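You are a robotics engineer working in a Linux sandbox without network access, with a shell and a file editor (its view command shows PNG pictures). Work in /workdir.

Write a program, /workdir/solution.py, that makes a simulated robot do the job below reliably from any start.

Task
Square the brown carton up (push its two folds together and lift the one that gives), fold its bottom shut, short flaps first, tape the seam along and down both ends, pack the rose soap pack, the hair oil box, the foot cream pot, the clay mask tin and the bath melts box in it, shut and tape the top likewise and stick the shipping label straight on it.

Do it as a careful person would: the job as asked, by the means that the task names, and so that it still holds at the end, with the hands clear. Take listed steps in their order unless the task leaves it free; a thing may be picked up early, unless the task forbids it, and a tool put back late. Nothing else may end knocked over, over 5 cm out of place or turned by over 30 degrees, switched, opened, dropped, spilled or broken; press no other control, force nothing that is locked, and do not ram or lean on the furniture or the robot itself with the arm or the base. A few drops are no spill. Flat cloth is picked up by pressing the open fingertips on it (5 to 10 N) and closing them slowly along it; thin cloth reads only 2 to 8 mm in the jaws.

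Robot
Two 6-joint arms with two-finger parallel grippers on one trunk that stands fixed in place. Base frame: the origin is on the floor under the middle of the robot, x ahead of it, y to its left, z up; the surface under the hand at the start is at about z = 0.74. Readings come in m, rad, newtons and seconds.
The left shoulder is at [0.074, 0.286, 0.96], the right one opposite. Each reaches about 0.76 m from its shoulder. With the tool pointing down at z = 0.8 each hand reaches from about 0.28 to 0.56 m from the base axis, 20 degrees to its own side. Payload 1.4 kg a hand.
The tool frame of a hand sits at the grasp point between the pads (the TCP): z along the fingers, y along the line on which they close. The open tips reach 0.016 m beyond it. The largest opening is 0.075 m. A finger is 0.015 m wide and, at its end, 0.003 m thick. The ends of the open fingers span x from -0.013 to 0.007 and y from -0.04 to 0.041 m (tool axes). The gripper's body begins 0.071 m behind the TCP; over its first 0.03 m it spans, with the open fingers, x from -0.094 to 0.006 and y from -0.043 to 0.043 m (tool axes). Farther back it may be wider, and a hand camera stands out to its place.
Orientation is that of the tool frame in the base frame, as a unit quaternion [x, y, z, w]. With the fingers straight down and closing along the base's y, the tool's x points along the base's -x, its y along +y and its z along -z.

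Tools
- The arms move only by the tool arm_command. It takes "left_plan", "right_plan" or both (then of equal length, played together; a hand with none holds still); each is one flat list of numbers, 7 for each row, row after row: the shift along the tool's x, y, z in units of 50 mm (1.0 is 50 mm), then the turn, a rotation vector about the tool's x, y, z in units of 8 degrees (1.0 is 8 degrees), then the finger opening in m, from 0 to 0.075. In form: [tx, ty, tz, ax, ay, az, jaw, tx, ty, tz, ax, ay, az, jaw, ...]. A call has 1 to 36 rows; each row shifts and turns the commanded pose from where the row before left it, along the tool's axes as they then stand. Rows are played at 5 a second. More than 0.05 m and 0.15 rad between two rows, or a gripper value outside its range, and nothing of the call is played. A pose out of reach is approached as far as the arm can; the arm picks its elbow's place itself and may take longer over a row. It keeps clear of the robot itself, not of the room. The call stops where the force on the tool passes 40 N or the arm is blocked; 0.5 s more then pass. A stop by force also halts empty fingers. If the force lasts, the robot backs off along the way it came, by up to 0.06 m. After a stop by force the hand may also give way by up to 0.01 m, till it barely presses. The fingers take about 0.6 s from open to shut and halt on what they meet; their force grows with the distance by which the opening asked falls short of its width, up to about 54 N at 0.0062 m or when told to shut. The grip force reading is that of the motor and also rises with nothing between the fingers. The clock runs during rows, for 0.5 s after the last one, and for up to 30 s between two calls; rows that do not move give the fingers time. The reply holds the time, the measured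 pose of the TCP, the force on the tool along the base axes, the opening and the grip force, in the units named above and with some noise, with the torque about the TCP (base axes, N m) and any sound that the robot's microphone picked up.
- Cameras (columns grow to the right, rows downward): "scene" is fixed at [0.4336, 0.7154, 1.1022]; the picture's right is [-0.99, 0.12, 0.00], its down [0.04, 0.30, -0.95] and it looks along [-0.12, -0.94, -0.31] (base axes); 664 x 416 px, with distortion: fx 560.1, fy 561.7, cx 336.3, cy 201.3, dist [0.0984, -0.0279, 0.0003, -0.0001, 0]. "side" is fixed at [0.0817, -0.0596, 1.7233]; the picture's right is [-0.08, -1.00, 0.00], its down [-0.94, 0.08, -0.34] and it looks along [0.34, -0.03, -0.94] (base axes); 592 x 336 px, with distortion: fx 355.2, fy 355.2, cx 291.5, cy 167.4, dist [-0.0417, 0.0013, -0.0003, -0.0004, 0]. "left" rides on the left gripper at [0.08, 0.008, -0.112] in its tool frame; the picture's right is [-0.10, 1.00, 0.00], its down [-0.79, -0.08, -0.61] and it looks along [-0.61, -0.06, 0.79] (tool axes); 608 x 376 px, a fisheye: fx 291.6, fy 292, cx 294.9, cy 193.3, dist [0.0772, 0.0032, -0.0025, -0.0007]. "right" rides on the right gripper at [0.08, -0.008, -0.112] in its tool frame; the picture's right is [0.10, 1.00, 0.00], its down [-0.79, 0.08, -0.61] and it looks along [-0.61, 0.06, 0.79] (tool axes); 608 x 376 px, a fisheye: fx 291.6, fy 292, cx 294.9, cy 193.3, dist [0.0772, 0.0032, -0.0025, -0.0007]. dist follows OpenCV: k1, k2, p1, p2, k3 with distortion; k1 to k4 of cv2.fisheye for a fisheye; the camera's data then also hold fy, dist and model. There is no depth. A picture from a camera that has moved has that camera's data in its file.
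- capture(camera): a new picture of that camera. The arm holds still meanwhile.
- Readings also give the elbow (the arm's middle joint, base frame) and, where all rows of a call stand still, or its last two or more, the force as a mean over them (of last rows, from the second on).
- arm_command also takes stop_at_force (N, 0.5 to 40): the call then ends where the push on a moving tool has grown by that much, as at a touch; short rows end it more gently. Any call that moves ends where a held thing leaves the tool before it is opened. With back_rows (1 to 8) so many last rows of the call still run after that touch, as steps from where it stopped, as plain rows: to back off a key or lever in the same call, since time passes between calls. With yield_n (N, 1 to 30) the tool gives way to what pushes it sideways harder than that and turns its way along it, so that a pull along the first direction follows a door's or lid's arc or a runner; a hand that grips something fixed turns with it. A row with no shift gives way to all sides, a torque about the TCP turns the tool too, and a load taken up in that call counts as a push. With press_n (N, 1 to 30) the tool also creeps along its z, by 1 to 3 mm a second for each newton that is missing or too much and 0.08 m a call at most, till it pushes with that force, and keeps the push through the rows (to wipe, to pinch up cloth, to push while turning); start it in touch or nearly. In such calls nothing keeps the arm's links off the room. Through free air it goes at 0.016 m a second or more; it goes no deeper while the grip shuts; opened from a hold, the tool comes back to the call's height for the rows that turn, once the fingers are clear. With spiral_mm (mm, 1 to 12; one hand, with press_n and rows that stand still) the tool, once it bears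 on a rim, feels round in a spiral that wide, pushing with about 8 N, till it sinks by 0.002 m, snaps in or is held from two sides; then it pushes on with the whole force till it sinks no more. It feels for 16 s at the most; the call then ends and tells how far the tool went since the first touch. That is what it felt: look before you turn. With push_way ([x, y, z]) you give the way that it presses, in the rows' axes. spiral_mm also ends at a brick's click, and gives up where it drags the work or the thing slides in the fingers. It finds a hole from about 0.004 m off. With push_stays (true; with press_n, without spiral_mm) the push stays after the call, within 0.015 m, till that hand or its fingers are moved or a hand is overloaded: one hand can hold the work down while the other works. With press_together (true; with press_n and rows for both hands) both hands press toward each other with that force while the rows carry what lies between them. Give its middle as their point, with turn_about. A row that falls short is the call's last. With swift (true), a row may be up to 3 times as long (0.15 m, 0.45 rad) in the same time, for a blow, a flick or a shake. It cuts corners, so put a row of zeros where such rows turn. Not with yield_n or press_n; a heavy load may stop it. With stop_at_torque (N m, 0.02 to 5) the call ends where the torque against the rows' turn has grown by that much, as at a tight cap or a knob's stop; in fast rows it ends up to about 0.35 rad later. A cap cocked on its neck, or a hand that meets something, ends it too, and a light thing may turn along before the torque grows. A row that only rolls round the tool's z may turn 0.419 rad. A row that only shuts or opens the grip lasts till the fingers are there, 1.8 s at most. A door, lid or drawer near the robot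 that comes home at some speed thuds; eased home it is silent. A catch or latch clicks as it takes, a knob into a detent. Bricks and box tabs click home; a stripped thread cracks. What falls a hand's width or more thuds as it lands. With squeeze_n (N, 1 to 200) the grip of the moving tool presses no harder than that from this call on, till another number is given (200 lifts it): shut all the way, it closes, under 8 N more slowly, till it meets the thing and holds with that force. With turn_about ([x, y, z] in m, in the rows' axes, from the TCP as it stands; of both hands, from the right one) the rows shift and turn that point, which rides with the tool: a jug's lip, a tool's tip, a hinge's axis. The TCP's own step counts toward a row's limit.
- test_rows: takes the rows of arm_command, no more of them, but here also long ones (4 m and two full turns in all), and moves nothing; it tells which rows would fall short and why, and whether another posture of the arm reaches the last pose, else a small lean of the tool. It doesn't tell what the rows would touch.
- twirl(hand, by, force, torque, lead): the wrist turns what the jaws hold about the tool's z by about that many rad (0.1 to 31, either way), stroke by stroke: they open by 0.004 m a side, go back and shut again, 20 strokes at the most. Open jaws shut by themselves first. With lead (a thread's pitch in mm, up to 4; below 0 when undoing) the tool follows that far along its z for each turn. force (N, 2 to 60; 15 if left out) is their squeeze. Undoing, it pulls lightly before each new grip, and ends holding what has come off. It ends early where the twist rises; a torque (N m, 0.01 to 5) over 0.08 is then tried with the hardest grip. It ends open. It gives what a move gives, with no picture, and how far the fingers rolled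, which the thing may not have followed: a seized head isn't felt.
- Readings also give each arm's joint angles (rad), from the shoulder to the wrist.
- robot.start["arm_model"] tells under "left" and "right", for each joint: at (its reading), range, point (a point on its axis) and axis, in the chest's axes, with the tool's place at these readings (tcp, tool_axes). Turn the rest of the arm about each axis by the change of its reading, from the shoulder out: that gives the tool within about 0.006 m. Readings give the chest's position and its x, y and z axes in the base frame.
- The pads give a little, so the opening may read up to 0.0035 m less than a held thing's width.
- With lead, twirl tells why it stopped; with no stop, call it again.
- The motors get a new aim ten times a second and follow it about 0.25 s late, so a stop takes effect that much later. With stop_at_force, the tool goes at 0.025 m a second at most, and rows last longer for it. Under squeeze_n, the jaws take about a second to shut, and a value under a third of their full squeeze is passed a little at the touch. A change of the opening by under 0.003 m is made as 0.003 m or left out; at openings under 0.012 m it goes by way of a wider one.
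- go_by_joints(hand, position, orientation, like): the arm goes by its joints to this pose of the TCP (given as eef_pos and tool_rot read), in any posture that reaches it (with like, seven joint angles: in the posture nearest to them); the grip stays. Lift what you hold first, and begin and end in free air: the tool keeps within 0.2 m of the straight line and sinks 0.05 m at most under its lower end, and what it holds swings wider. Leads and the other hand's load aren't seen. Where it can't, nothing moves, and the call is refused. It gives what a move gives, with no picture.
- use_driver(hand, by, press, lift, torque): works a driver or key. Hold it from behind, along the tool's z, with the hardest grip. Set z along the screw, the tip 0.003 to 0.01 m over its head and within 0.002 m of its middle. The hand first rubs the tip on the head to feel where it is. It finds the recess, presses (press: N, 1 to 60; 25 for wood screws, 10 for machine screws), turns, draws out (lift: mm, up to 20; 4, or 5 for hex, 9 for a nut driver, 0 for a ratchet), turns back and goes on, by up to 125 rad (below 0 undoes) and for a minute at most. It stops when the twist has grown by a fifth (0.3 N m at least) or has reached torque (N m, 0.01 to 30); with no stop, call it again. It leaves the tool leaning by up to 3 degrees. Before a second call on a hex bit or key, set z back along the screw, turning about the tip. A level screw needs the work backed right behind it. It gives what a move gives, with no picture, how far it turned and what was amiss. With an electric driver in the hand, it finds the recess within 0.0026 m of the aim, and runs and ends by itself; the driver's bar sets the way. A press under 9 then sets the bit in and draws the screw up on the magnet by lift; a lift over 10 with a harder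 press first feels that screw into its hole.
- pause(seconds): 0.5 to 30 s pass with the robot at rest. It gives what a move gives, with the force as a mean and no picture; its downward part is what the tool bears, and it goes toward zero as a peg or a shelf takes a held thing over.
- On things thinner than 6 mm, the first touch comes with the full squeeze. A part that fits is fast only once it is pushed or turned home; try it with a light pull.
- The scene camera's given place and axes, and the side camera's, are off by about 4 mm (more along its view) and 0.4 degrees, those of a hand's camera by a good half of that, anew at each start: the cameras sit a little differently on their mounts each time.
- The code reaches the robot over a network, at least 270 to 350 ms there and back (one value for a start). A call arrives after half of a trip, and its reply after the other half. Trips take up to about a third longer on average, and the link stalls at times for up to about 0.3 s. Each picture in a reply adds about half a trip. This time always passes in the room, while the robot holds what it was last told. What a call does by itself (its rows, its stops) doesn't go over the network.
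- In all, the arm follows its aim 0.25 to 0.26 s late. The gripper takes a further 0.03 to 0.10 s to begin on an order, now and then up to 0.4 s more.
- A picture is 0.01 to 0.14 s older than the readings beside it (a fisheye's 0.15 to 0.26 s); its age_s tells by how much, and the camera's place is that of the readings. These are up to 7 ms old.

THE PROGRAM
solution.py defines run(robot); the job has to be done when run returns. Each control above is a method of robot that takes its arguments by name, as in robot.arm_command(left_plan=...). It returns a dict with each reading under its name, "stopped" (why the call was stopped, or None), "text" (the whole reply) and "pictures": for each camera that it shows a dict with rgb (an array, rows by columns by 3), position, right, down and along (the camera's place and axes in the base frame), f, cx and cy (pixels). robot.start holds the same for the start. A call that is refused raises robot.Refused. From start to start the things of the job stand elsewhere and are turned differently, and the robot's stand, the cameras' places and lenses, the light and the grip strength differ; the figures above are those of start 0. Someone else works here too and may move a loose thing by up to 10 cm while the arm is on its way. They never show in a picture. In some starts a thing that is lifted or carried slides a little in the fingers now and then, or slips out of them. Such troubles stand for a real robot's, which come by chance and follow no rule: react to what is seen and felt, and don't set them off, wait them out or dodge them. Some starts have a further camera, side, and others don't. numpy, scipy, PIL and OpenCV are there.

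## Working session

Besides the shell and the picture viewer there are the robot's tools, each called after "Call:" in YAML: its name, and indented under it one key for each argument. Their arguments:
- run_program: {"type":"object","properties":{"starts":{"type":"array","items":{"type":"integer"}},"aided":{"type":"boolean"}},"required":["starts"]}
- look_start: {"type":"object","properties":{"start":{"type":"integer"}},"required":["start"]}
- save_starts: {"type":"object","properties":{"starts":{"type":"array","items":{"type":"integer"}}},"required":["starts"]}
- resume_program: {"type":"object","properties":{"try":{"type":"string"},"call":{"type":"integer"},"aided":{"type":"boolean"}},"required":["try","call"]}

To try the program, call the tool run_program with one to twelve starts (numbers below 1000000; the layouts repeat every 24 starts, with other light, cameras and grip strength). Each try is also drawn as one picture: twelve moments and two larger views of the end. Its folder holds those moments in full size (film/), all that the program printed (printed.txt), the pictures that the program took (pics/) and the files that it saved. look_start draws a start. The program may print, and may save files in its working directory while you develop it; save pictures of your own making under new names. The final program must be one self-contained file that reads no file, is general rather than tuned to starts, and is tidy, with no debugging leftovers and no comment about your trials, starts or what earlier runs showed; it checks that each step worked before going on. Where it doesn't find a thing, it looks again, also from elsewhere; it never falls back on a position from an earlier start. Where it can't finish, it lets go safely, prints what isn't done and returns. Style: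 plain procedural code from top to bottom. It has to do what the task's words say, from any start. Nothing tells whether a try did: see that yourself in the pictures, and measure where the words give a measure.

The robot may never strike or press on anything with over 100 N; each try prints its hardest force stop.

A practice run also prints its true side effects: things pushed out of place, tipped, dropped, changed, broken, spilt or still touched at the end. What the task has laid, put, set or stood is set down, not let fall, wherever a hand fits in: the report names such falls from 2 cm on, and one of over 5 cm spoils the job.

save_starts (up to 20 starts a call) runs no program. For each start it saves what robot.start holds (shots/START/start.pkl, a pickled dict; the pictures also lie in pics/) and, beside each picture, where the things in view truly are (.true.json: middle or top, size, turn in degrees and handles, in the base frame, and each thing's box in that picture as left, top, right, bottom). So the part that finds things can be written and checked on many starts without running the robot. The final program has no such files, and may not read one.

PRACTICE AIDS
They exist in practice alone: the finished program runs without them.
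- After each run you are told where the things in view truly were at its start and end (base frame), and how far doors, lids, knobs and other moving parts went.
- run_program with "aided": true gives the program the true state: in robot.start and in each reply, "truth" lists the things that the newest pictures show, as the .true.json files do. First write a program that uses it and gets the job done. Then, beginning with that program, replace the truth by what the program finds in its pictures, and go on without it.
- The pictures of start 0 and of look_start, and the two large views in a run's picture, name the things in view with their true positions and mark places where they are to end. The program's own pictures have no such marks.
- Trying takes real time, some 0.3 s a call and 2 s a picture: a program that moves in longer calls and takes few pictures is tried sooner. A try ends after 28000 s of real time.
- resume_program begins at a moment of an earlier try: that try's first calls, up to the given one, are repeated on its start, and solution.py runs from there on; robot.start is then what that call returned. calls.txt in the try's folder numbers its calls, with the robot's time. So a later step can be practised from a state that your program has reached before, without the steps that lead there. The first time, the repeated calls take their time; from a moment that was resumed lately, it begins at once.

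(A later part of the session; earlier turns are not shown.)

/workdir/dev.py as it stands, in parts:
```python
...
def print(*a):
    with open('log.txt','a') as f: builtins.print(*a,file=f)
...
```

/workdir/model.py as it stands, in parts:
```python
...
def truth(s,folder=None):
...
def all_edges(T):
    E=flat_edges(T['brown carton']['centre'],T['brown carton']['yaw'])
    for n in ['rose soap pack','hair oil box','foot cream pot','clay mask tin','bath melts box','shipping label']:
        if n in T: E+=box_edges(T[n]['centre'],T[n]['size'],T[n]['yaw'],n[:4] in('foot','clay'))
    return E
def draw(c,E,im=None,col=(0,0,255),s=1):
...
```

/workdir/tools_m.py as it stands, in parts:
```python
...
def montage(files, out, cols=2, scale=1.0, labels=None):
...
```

```bash
cd /workdir && cat geo.py model.py tools_m.py solution.py && ls runs runs/*
```

```text
import numpy as np, cv2, json
from scipy.spatial.transform import Rotation as Rot
def loadpic(base):
    d=json.load(open(base+'.json'))
    for k in('position','right','down','along','dist'):
        if k in d: d[k]=np.array(d[k],float)
    d['rgb']=cv2.imread(base+'.png')[:,:,::-1].copy()
    return d
def camR(c): return np.array([c['right'],c['down'],c['along']],float)
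def project(c,P):
    P=np.asarray(P,float); X=(P-c['position'])@camR(c).T
    k=c['dist']
    if c['model']=='fisheye':
        r=np.hypot(X[...,0],X[...,1])+1e-12; th=np.arctan2(r,X[...,2]); t2=th*th
        s=th*(1+t2*(k[0]+t2*(k[1]+t2*(k[2]+t2*k[3]))))/r
        x,y=X[...,0]*s,X[...,1]*s
    else:
        z=np.maximum(X[...,2],1e-3); a,b=X[...,0]/z,X[...,1]/z; r2=np.minimum(a*a+b*b,2.0)
        s=1+r2*(k[0]+r2*(k[1]+r2*k[4]))
        x=a*s+2*k[2]*a*b+k[3]*(r2+2*a*a); y=b*s+k[2]*(r2+2*b*b)+2*k[3]*a*b
    return np.stack([c['f']*x+c['cx'],c['fy']*y+c['cy']],-1)
def rays(c,uv):
    uv=np.asarray(uv,float); x=(uv[...,0]-c['cx'])/c['f']; y=(uv[...,1]-c['cy'])/c['fy']; k=c['dist']
    if c['model']=='fisheye':
        rd=np.hypot(x,y)+1e-12; th=rd.copy()
        for _ in range(8):
            t2=th*th; th=rd/(1+t2*(k[0]+t2*(k[1]+t2*(k[2]+t2*k[3]))))
        d=np.stack([x/rd*np.sin(th),y/rd*np.sin(th),np.cos(th)],-1)
    else:
        a,b=x.copy(),y.copy()
        for _ in range(8):
            r2=a*a+b*b; s=1+r2*(k[0]+r2*(k[1]+r2*k[4]))
            a,b=(x-2*k[2]*a*b-k[3]*(r2+2*a*a))/s,(y-k[2]*(r2+2*b*b)-2*k[3]*a*b)/s
        d=np.stack([a,b,np.ones_like(a)],-1); d/=np.linalg.norm(d,axis=-1,keepdims=True)
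    return d@camR(c)
def onz(c,uv,z):
    d=rays(c,uv); return c['position']+d*((z-c['position'][2])/d[...,2])[...,None]
def ortho(c,z,x0=0.1,x1=0.85,y0=-0.75,y1=0.45,res=0.001):
    xs=np.arange(x1,x0,-res); ys=np.arange(y1,y0,-res)
    P=np.stack([*np.meshgrid(xs,ys,indexing='ij'),np.full((len(xs),len(ys)),z)],-1)
    uv=project(c,P).astype(np.float32)
    return cv2.remap(c['rgb'],uv[...,0],uv[...,1],cv2.INTER_CUBIC)
def triang(cs,uvs):
    A=np.zeros((3,3));b=np.zeros(3)
    for c,uv in zip(cs,uvs):
        d=rays(c,np.array(uv,float)); M=np.eye(3)-np.outer(d,d); A+=M; b+=M@c['position']
    p=np.linalg.solve(A,b)
    return p,[np.round(project(c,p)-uv,1) for c,uv in zip(cs,uvs)]
import numpy as np, cv2, json
from geo import *
def truth(s,folder=None):
    T={}
    for c in ['scene','side','left','right']:
        try: d=json.load(open('shots/%d/pics/000_%s.true.json'%(s,c)))
        except: continue
        for t in d['things']: T[t['name']]=t
    if 'brown carton' not in T:
        t=T['brown carton inside']; a=np.radians(t['yaw']); T['brown carton']=dict(centre=[t['top'][0]-0.042*np.sin(a),t['top'][1]+0.042*np.cos(a),0.742],yaw=t['yaw'])
    return T
def flat_edges(c,yaw):
    a=np.radians(yaw); u=np.array([np.cos(a),np.sin(a),0]); v=np.array([-u[1],u[0],0]); c=np.array([c[0],c[1],0])
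    P=lambda s,t,z:c+s*u+t*v+[0,0,z]
    zl=lambda s:0.7475+(s+0.105)/0.15*0.005 if s<0.045 else 0.7525
    poly=[(-0.105,-0.119),(0.042,-0.119),(0.045,-0.046),(0.048,-0.123),(0.255,-0.123),(0.255,0.123),(0.048,0.123),(0.045,0.046),(0.042,0.119),(-0.105,0.119)]
    pts=[P(s,t,zl(s)) for s,t in poly]
    return [(pts[i],pts[(i+1)%len(pts)]) for i in range(len(pts))]
def box_edges(c,size,yaw,round_=False):
    a=np.radians(yaw); u=np.array([np.cos(a),np.sin(a),0]); v=np.array([-u[1],u[0],0]); c=np.array(c)
    if round_: pts=[c+size[0]/2*(np.cos(t)*u+np.sin(t)*v)+[0,0,size[2]/2] for t in np.linspace(0,2*np.pi,13)[:-1]]
    else: pts=[c+i*size[0]/2*u+j*size[1]/2*v+[0,0,size[2]/2] for i,j in((1,1),(1,-1),(-1,-1),(-1,1))]
    return [(pts[i],pts[(i+1)%len(pts)]) for i in range(len(pts))]
def all_edges(T):
    E=flat_edges(T['brown carton']['centre'],T['brown carton']['yaw'])
    for n in ['rose soap pack','hair oil box','foot cream pot','clay mask tin','bath melts box','shipping label']:
        if n in T: E+=box_edges(T[n]['centre'],T[n]['size'],T[n]['yaw'],n[:4] in('foot','clay'))
    return E
def draw(c,E,im=None,col=(0,0,255),s=1):
    if im is None: im=cv2.resize(c['rgb'][:,:,::-1],None,fx=s,fy=s,interpolation=cv2.INTER_CUBIC)
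    for a,b in E:
        P=np.linspace(a,b,8)
        if ((P-c['position'])@c['along']).min()<0.01: continue
        uv=(project(c,P)+0.5)*s-0.5
        cv2.polylines(im,[np.round(uv*8).astype(np.int32)],False,col,1,cv2.LINE_AA,3)
    return im
import cv2, numpy as np, sys
def montage(files, out, cols=2, scale=1.0, labels=None):
    ims=[cv2.imread(f) if isinstance(f,str) else f for f in files]
    ims=[(i if i is not None else np.zeros((100,100,3),np.uint8)) for i in ims]
    ims=[cv2.resize(i,None,fx=scale,fy=scale,interpolation=cv2.INTER_CUBIC if scale>1 else cv2.INTER_AREA) for i in ims]
    h=max(i.shape[0] for i in ims); w=max(i.shape[1] for i in ims)
    rows=(len(ims)+cols-1)//cols
    M=np.zeros((rows*h,cols*w,3),np.uint8)
    for k,i in enumerate(ims):
        r,c=divmod(k,cols); M[r*h:r*h+i.shape[0],c*w:c*w+i.shape[1]]=i
        lab=labels[k] if labels else (files[k][-28:] if isinstance(files[k],str) else str(k))
        cv2.putText(M,str(lab),(c*w+3,r*h+14),0,0.45,(0,0,0),3); cv2.putText(M,str(lab),(c*w+3,r*h+14),0,0.45,(0,255,255),1)
    cv2.imwrite(out,M)
if __name__=='__main__':
    montage(sys.argv[4:],sys.argv[1],int(sys.argv[2]),float(sys.argv[3]))
import sys; sys.path.insert(0,'/workdir')
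from dev import *
def jmove(h,q1):
    q0=joints(S['r'],h); n=int(np.ceil(np.abs(q1-q0).max()/0.1))
    w=[fk(h,q0+(q1-q0)*t)+(0.0,) for t in np.linspace(0,1,n+1)[1:]]
    H=np.vstack(hand_parts(0.0))
    w=[(p+[0,0,max(0,0.85-(p+H@R.T)[:,2].min())],R,j) for p,R,j in w]
    move(**{h:w},step=0.048,turnstep=0.145,hold=1)
def run(robot):
    init(robot)
    s={0.333:0,0.258:3,0.305:6,0.306:6}[round(robot.start['right_eef_pos'][0],3)]
    P=pickle.load(open('/workdir/tmp/poses.pkl','rb')); D=[]
    park={'left':np.array([-0.5,0.07,1.6,1.4,1.57,0]),'right':np.array([-0.5,0.07,1.6,1.4,1.57,0])}
    jmove('left',park['left'])
    for h in('right','left'):
        for q,p,R in P[s,h]:
            jmove(h,q); D.append((h,S['r'],cap(h)))
        jmove(h,park[h])
    pickle.dump(D,open('data.pkl','wb'))
runs:
003_start3
004_start3
005_start3
006_start3
007_start3
008_start3
009_start0
009_start3
009_start6

runs/003_start3:
calls.txt
film
film.png
pics
printed.txt
solution.py

runs/004_start3:
calls.txt
film
film.png
pics
printed.txt
solution.py

runs/005_start3:
calls.txt
film
film.png
pics
printed.txt
solution.py

runs/006_start3:
calls.txt
film
film.png
log.txt
pics
printed.txt
solution.py

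runs/007_start3:
calls.txt
film
film.png
log.txt
pics
printed.txt
solution.py

runs/008_start3:
calls.txt
film
film.png
log.txt
pics
printed.txt
solution.py

runs/009_start0:
calls.txt
data.pkl
film
film.png
log.txt
pics
printed.txt
solution.py

runs/009_start3:
calls.txt
data.pkl
film
film.png
pics
printed.txt
solution.py

runs/009_start6:
calls.txt
data.pkl
film
film.png
pics
printed.txt
solution.py
```

View /workdir/start0/pics/000_scene.png

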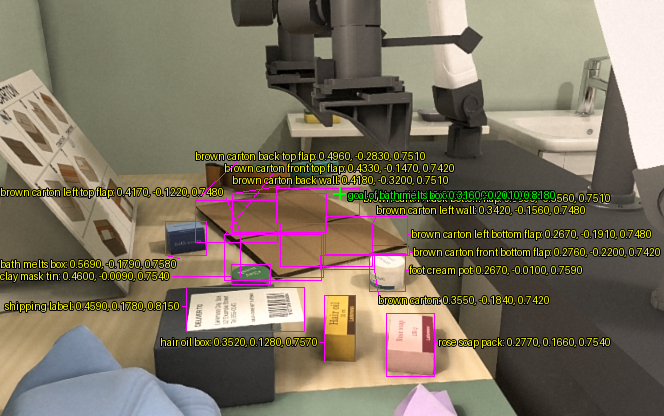

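View /workdir/runs/007_start3/film.png

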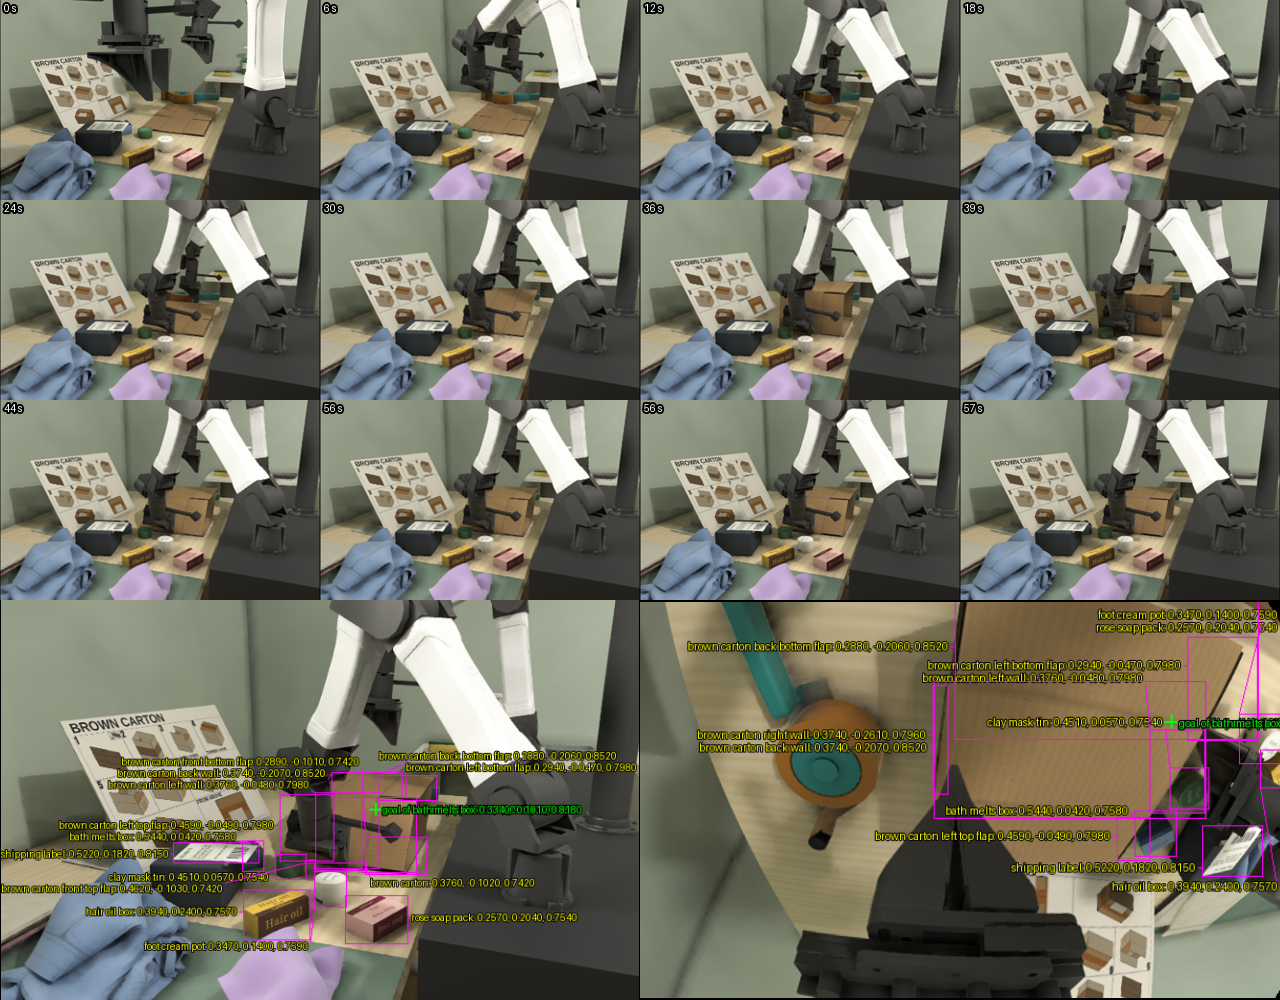

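```bash
cd /workdir && cat runs/007_start3/solution.py runs/007_start3/log.txt; cat runs/007_start3/calls.txt | head -80; ls runs/004_start3/pics; cat shots/3/pics/000_side.true.json | head -c 5000
```

```text
import sys; sys.path.insert(0,'/workdir')
from dev import *
def run(robot):
    init(robot)
    X=0.365
    RL=tool([0.15,-0.7,-1],[-1,0,0]); RR=tool([0,0.05,-1],[-1,0,0])
    tl=np.array([X,0.012,0.744]); tr=np.array([X-0.02,-0.372,0.744])
    L=lambda t:(t-0.016*RL[:,2],RL,0.0); Rr=lambda t:(t-0.016*RR[:,2],RR,0.0)
    go(left=L(tl+[0,0,0.14]),right=Rr(tr+[0,0,0.12])); show()
    go(left=L(tl+[0,0,0.02]),right=Rr(tr+[0,0,0.02])); show()
    move(left=L(tl-[0,0,0.015]),stop_at_force=9); show('touch L')
    move(right=Rr(tr-[0,0,0.015]),stop_at_force=9); show('touch R')
    rel('left',[0,-0.010,0.000]); show()
    for k in range(4):
        rel('right',[0,0.005,0]); show('push')
    cap('side'); carton(); cap('right')
    p0=pose('right')[0]; last=(p0,RR)
    for th in (5,10,20,30,45,60,75,90,100):
        t=np.radians(th); nx=(p0+[0,0.15*(1-np.cos(t)),0.15*np.sin(t)*0.93],RR)
        move(right=nx,step=0.01,frm={'right':last}); last=nx; show('th %d'%th); cap('side'); carton()
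    cap('scene')
    rel('right',[0,-0.08,0.0],step=0.01); show(); cap('side'); carton()
    rel('right',[0,-0.05,0.05],step=0.01); show(); cap('side'); carton()
    robot.pause(seconds=10); cap('side'); carton(); cap('scene')
[3]  t=6 | l 366 19 898 F 1 -1 0 w0.0 | r 345 -374 879 F -3 2 -1 w0.0
[6]  t=10 | l 364 21 776 F 0 0 -1 w0.0 | r 347 -373 779 F 1 -1 0 w0.0
   STOPPED stopped in row 2 (left hand): the force on the tool changed by as much as was asked; the c
[7] touch L t=12 | l 362 20 759 F 3 0 2 w0.0 | r 347 -373 779 F 0 1 0 w0.0
   STOPPED stopped in row 2 (right hand): the force on the tool changed by as much as was asked; the 
[8] touch R t=15 | l 363 20 759 F 0 1 1 w0.0 | r 344 -372 757 F 3 -1 3 w0.0
[9]  t=16 | l 361 11 760 F -3 1 2 w0.0 | r 345 -372 756 F -2 1 0 w0.0
[10] push t=17 | l 361 11 760 F -2 1 1 w0.0 | r 345 -368 756 F 4 -2 2 w0.0
[11] push t=18 | l 361 11 760 F -2 2 2 w0.0 | r 345 -368 756 F 3 -4 5 w0.0
[12] push t=19 | l 361 11 760 F -2 1 2 w0.0 | r 345 -367 756 F 3 -5 6 w0.0
[13] push t=20 | l 361 11 760 F -2 1 2 w0.0 | r 345 -365 756 F 1 -4 5 w0.0
   carton [0.375, -0.105, 0.742] -90.0 0 bB=0 fB=0 lB=0 fT=0 lT=0 bW=178 lW=2
[16] th 5 t=22 | l 361 11 760 F -2 1 2 w0.0 | r 348 -356 765 F 0 -1 -2 w0.0
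   carton [0.375, -0.102, 0.742] -90.0 0 bB=0 fB=0 lB=0 rB=0 lT=0 bW=178 lW=2
[18] th 10 t=24 | l 361 11 760 F -2 2 3 w0.0 | r 349 -355 779 F 0 -3 -1 w0.0
   carton [0.376, -0.102, 0.746] -90.0 2 bB=0 fB=0 lB=0 rB=0 lT=0 bW=178 lW=2
[20] th 20 t=26 | l 361 11 760 F -1 2 3 w0.0 | r 350 -352 801 F 0 -3 -1 w0.0
   carton [0.376, -0.101, 0.752] -90.0 6 bB=0 fB=0 lB=0 rB=0 lT=0 bW=178 lW=2
[22] th 30 t=28 | l 361 12 760 F -1 4 3 w0.0 | r 351 -348 823 F 1 -6 -2 w0.0
   carton [0.377, -0.1, 0.759] -89.0 9 bB=0 fB=0 lB=0 rB=0 lT=0 bW=178 lW=2
[24] th 45 t=30 | l 361 13 760 F -1 6 5 w0.0 | r 350 -338 853 F 0 -12 1 w0.0
   carton [0.377, -0.095, 0.767] -90.0 14 bB=0 fB=0 lB=0 rB=0 lT=0 bW=178 lW=2
[26] th 60 t=32 | l 361 14 759 F -2 4 4 w0.0 | r 348 -299 876 F 0 -6 4 w0.0
   carton [0.376, -0.099, 0.742] -90.0 0 bB=0 fB=0 lB=0 rB=0 fT=0 lT=0 bW=129 lW=50
[28] th 75 t=34 | l 361 14 759 F 0 7 5 w0.0 | r 348 -269 894 F 2 -10 14 w0.0
   carton [0.376, -0.099, 0.742] -90.0 0 bB=0 fB=0 lB=0 rB=0 lT=0 rT=0 bW=115 lW=64
[30] th 90 t=36 | l 361 14 758 F 0 5 6 w0.0 | r 346 -230 905 F 2 -6 26 w0.0
   carton [0.376, -0.099, 0.743] -90.0 1 bB=0 fB=0 lB=0 rB=0 lT=0 rT=0 bW=96 lW=83
[32] th 100 t=38 | l 361 15 758 F 0 11 4 w0.0 | r 345 -186 903 F 3 -6 26 w0.0
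   carton [0.376, -0.101, 0.744] -90.0 1 bB=0 fB=0 lB=0 rB=0 lT=0 rT=0 bW=78 lW=101
[35]  t=41 | l 361 13 759 F -1 3 3 w0.0 | r 344 -269 895 F 2 -6 13 w0.0
   carton [0.376, -0.101, 0.742] -91.0 1 bB=0 fB=0 lB=0 rB=0 lT=0 bW=114 lW=65 rW=65
[37]  t=44 | l 361 13 759 F -2 3 4 w0.0 | r 346 -311 935 F 0 0 -1 w0.0
   carton [0.376, -0.102, 0.742] -91.0 0 bB=0 fB=0 lB=0 fT=0 lT=0 bW=134 lW=45 rW=45
   carton [0.376, -0.102, 0.742] -91.0 0 bB=0 fB=0 lB=0 fT=0 lT=0 bW=134 lW=45 rW=45
1 3.9 s arm_command
2 5.0 s arm_command
3 6.0 s arm_command
4 7.9 s arm_command
5 9.1 s arm_command
6 10.2 s arm_command
7 12.3 s arm_command
8 14.6 s arm_command
9 15.7 s arm_command
10 16.7 s arm_command
11 17.8 s arm_command
12 18.9 s arm_command
13 19.9 s arm_command
14 20.2 s capture
15 20.7 s capture
16 22.1 s arm_command
17 22.4 s capture
18 23.8 s arm_command
19 24.1 s capture
20 25.7 s arm_command
21 26.0 s capture
22 27.6 s arm_command
23 27.9 s capture
24 29.7 s arm_command
25 30.0 s capture
26 31.8 s arm_command
27 32.1 s capture
28 33.9 s arm_command
29 34.2 s capture
30 36.0 s arm_command
31 36.3 s capture
32 37.9 s arm_command
33 38.2 s capture
34 38.7 s capture
35 41.3 s arm_command
36 41.6 s capture
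37 44.2 s arm_command
38 44.5 s capture
39 55.5 s pause
40 55.8 s capture
41 56.3 s capture
000_left.json
000_left.png
000_right.json
000_right.png
000_scene.json
000_scene.png
000_side.json
000_side.png
003_right.json
003_right.png
008_right.json
008_right.png
013_right.json
013_right.png
018_right.json
018_right.png
022_right.json
022_right.png
026_right.json
026_right.png
031_right.json
031_right.png
036_right.json
036_right.png
040_right.json
040_right.png
045_right.json
045_right.png
049_right.json
049_right.png
053_right.json
053_right.png
054_scene.json
054_scene.png
{"time_s": 0.0, "things": [{"name": "brown carton", "centre": [0.375, -0.105, 0.742], "size": [0.21, 0.096, 0.004], "yaw": -90.0, "tilt": 0, "foot_top_z": [0.74, 0.743]}, {"name": "rose soap pack", "centre": [0.257, 0.204, 0.754], "size": [0.078, 0.05, 0.028], "yaw": 66.0, "tilt": 0, "foot_top_z": [0.74, 0.768], "box": [299, 110, 323, 127]}, {"name": "brown carton inside", "top": [0.333, -0.105, 0.818], "size": [0.198, 0.138], "yaw": -90.0}, {"name": "hair oil box", "centre": [0.394, 0.24, 0.757], "size": [0.092, 0.034, 0.034], "yaw": -119.0, "tilt": 0, "foot_top_z": [0.74, 0.774], "box": [324, 143, 354, 156]}, {"name": "foot cream pot", "centre": [0.347, 0.14, 0.759], "size": [0.05, 0.05, 0.038], "yaw": 87.0, "tilt": 0, "foot_top_z": [0.74, 0.778], "box": [298, 141, 314, 158]}, {"name": "clay mask tin", "centre": [0.451, 0.057, 0.754], "size": [0.054, 0.054, 0.028], "yaw": 37.0, "tilt": 0, "foot_top_z": [0.74, 0.768], "box": [288, 181, 305, 198]}, {"name": "bath melts box", "centre": [0.544, 0.042, 0.758], "size": [0.056, 0.046, 0.036], "yaw": -46.0, "tilt": 0, "foot_top_z": [0.74, 0.776], "box": [296, 207, 315, 229]}, {"name": "shipping label", "centre": [0.522, 0.182, 0.815], "size": [0.076, 0.114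, 0.0], "yaw": -78.0, "tilt": 0, "foot_top_z": [0.814, 0.816], "box": [323, 169, 365, 214]}, {"name": "purple face cloth", "centre": [0.302, 0.435, 0.768], "corners": [[0.26, 0.496, 0.762], [0.268, 0.32, 0.743], [0.325, 0.349, 0.765], [0.325, 0.547, 0.743]], "top_z": 0.818, "own_corners": [[0.325, 0.547, 0.743], [0.36, 0.43, 0.745], [0.268, 0.32, 0.743], [0.366, 0.452, 0.786]], "lies_open": 0.21, "box": [342, 81, 409, 118]}, {"name": "brown carton left bottom flap", "centre": [0.293, -0.075, 0.748], "handles": [[0.263, -0.099, 0.749]], "moves": "turns", "axis": [0.0, -1.0, 0.03], "pivot": [0.331, -0.075, 0.748], "now": 0.0, "shut_open": [90.0, 0.0], "box": [217, 144, 265, 183]}, {"name": "brown carton front bottom flap", "centre": [0.289, -0.105, 0.742], "handles": [[0.259, -0.071, 0.742]], "moves": "turns", "axis": [0.0, 1.0, 0.0], "pivot": [0.327, -0.105, 0.742], "now": 0.0, "shut_open": [90.0, 0.0], "box": [216, 143, 254, 183]}, {"name": "brown carton left wall", "centre": [0.375, -0.075, 0.748], "moves": "turns", "axis": [-1.0, 0.0, 0.0], "pivot": [0.375, -0.15, 0.749], "now": 2.0, "shut_open": [90.0, 0.0], "box": [224, 164, 277, 208]}, {"name": "brown carton back bottom flap", "centre": [0.289, -0.255, 0.751], "handles": [[0.259, -0.289, 0.751]], "moves": "turns", "axis": [0.0, -1.0, 0.0], "pivot": [0.327, -0.255, 0.751], "now": 0.0, "shut_open": [90.0, 0.0], "box": [156, 167, 223, 210]}, {"name": "brown carton left top flap", "centre": [0.457, -0.075, 0.748], "handles": [[0.487, -0.075, 0.748]], "moves": "turns", "axis": [0.0, 1.0, -0.03], "pivot": [0.419, -0.075, 0.748], "now": 0.0, "shut_open": [90.0, 0.0], "box": [236, 189, 285, 229]}, {"name": "brown carton back wall", "centre": [0.375, -0.255, 0.751], "moves": "turns", "axis": [-1.0, 0.0, 0.0], "pivot": [0.375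, -0.36, 0.749], "now": 178.0, "shut_open": [90.0, 0.0], "box": [164, 182, 236, 238]}, {"name": "brown carton front top flap", "centre": [0.461, -0.105, 0.742], "handles": [[0.491, -0.105, 0.742]], "moves": "turns", "axis": [0.0, -1.0, 0.0], "pivot": [0.423, -0.105, 0.742], "now": 0.0, "shut_open": [90.0, 0.0], "box": [235, 210, 286, 235]}]}
```

```bash
cd /workdir && python3 tools_m.py tmp/a.png 3 0.9 runs/004_start3/pics/0{03,08,13,18,22,26,31,36,40,45,49,53}_right.png
```

```text
(no output)
```

View /workdir/tmp/a.png

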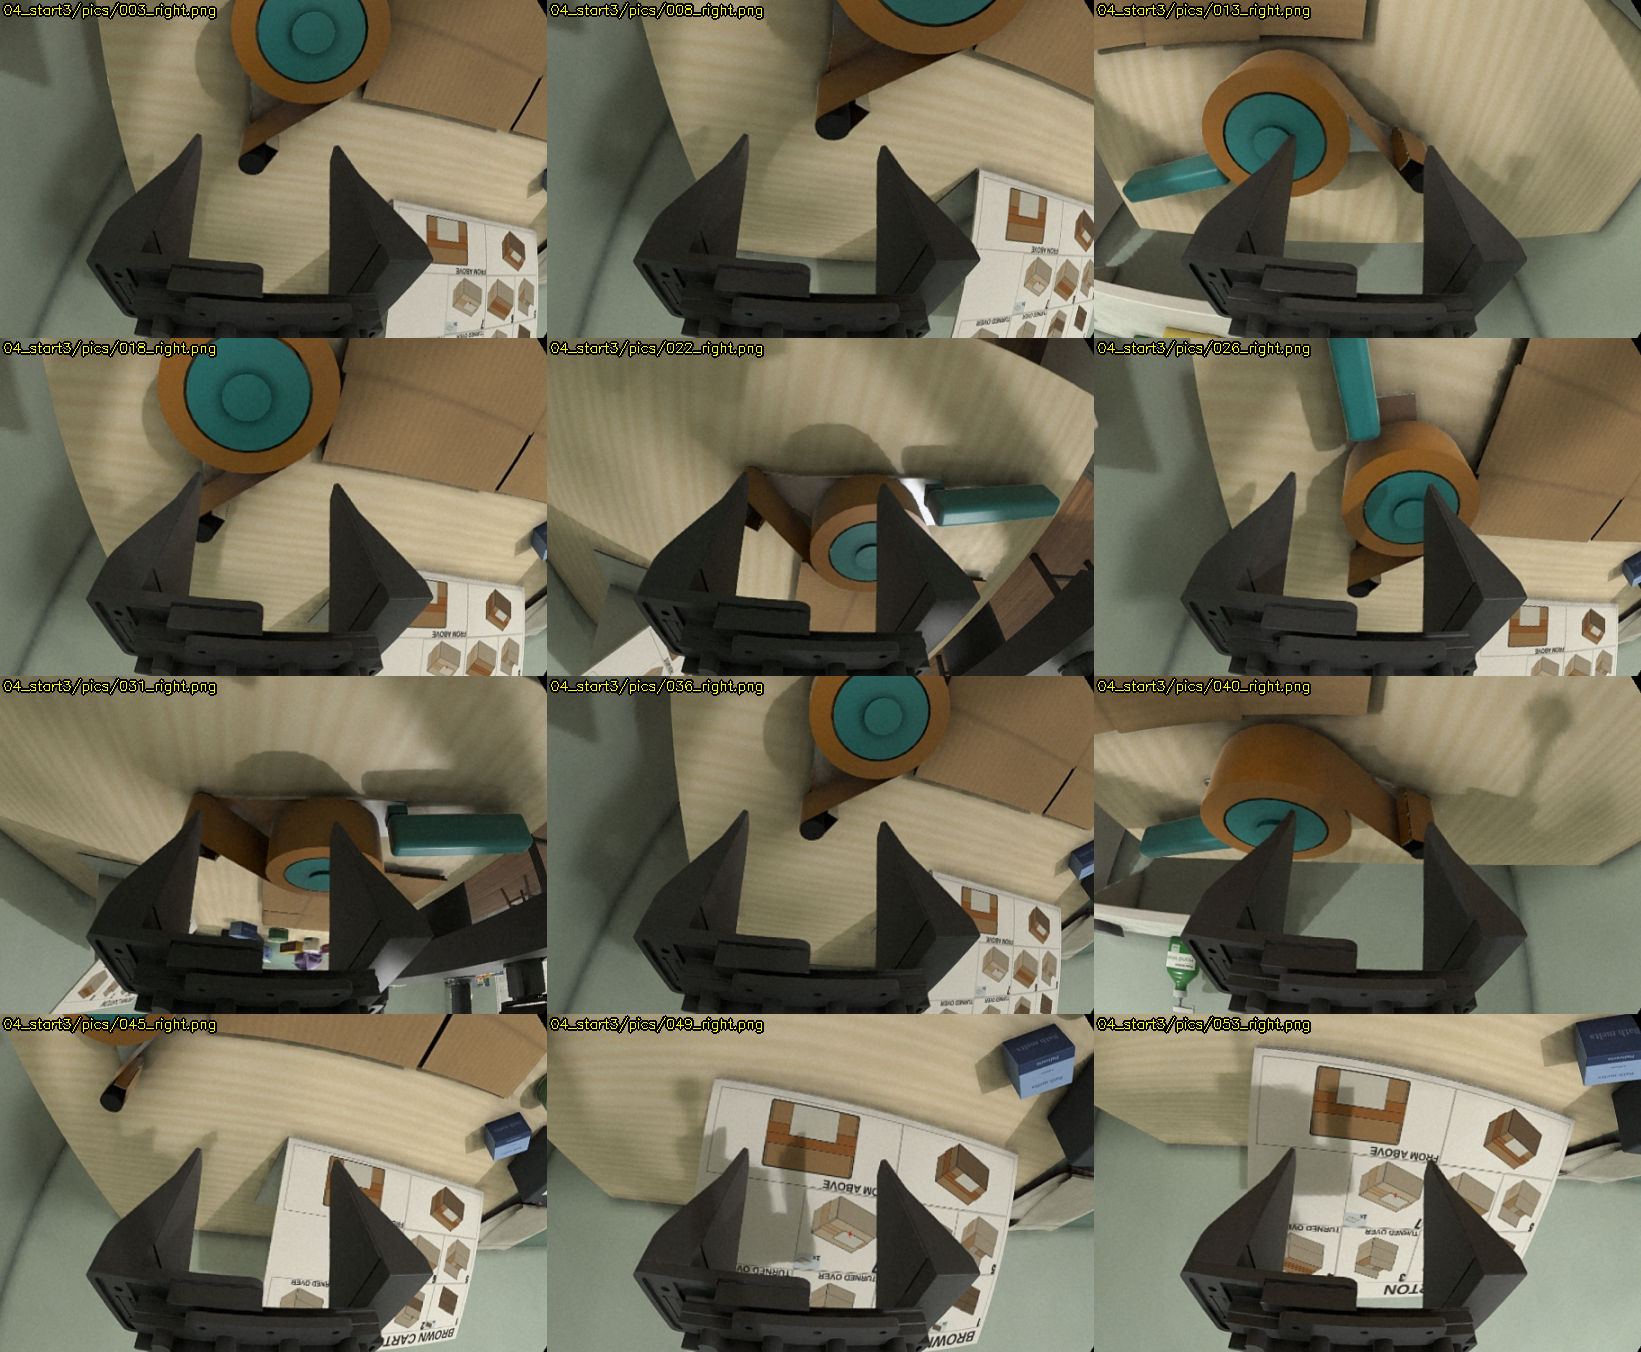

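```bash
cd /workdir && cat > tmp/v.py <<'E'
import sys; sys.path.insert(0,'/workdir')
import pickle
from model import *; from tools_m import montage
s=int(sys.argv[1]); D=pickle.load(open('runs/009_start%d/data.pkl'%s,'rb'))
T=truth(s); E=all_edges(T)
ims=[draw(c,E) for h,r,c in D]
montage(ims[:18],'tmp/a.png',5,0.55); montage(ims[18:],'tmp/b.png',5,0.55)
print({k:(v if k!='rgb' else v.shape) for k,v in D[0][2].items()})
E
python3 tmp/v.py 3
```

```text
{'position': array([ 0.3048, -0.0829,  1.1431]), 'right': array([0.9082, 0.2432, 0.3405]), 'down': array([-0.0043, -0.8082,  0.5889]), 'along': array([ 0.4184, -0.5363, -0.7331]), 'f': 291.6, 'cx': 294.9, 'cy': 193.3, 'fy': 292.0, 'dist': array([ 0.0772,  0.0032, -0.0025, -0.0007]), 'model': 'fisheye', 'age_s': 0.176, 'rgb': (376, 608, 3)}
```

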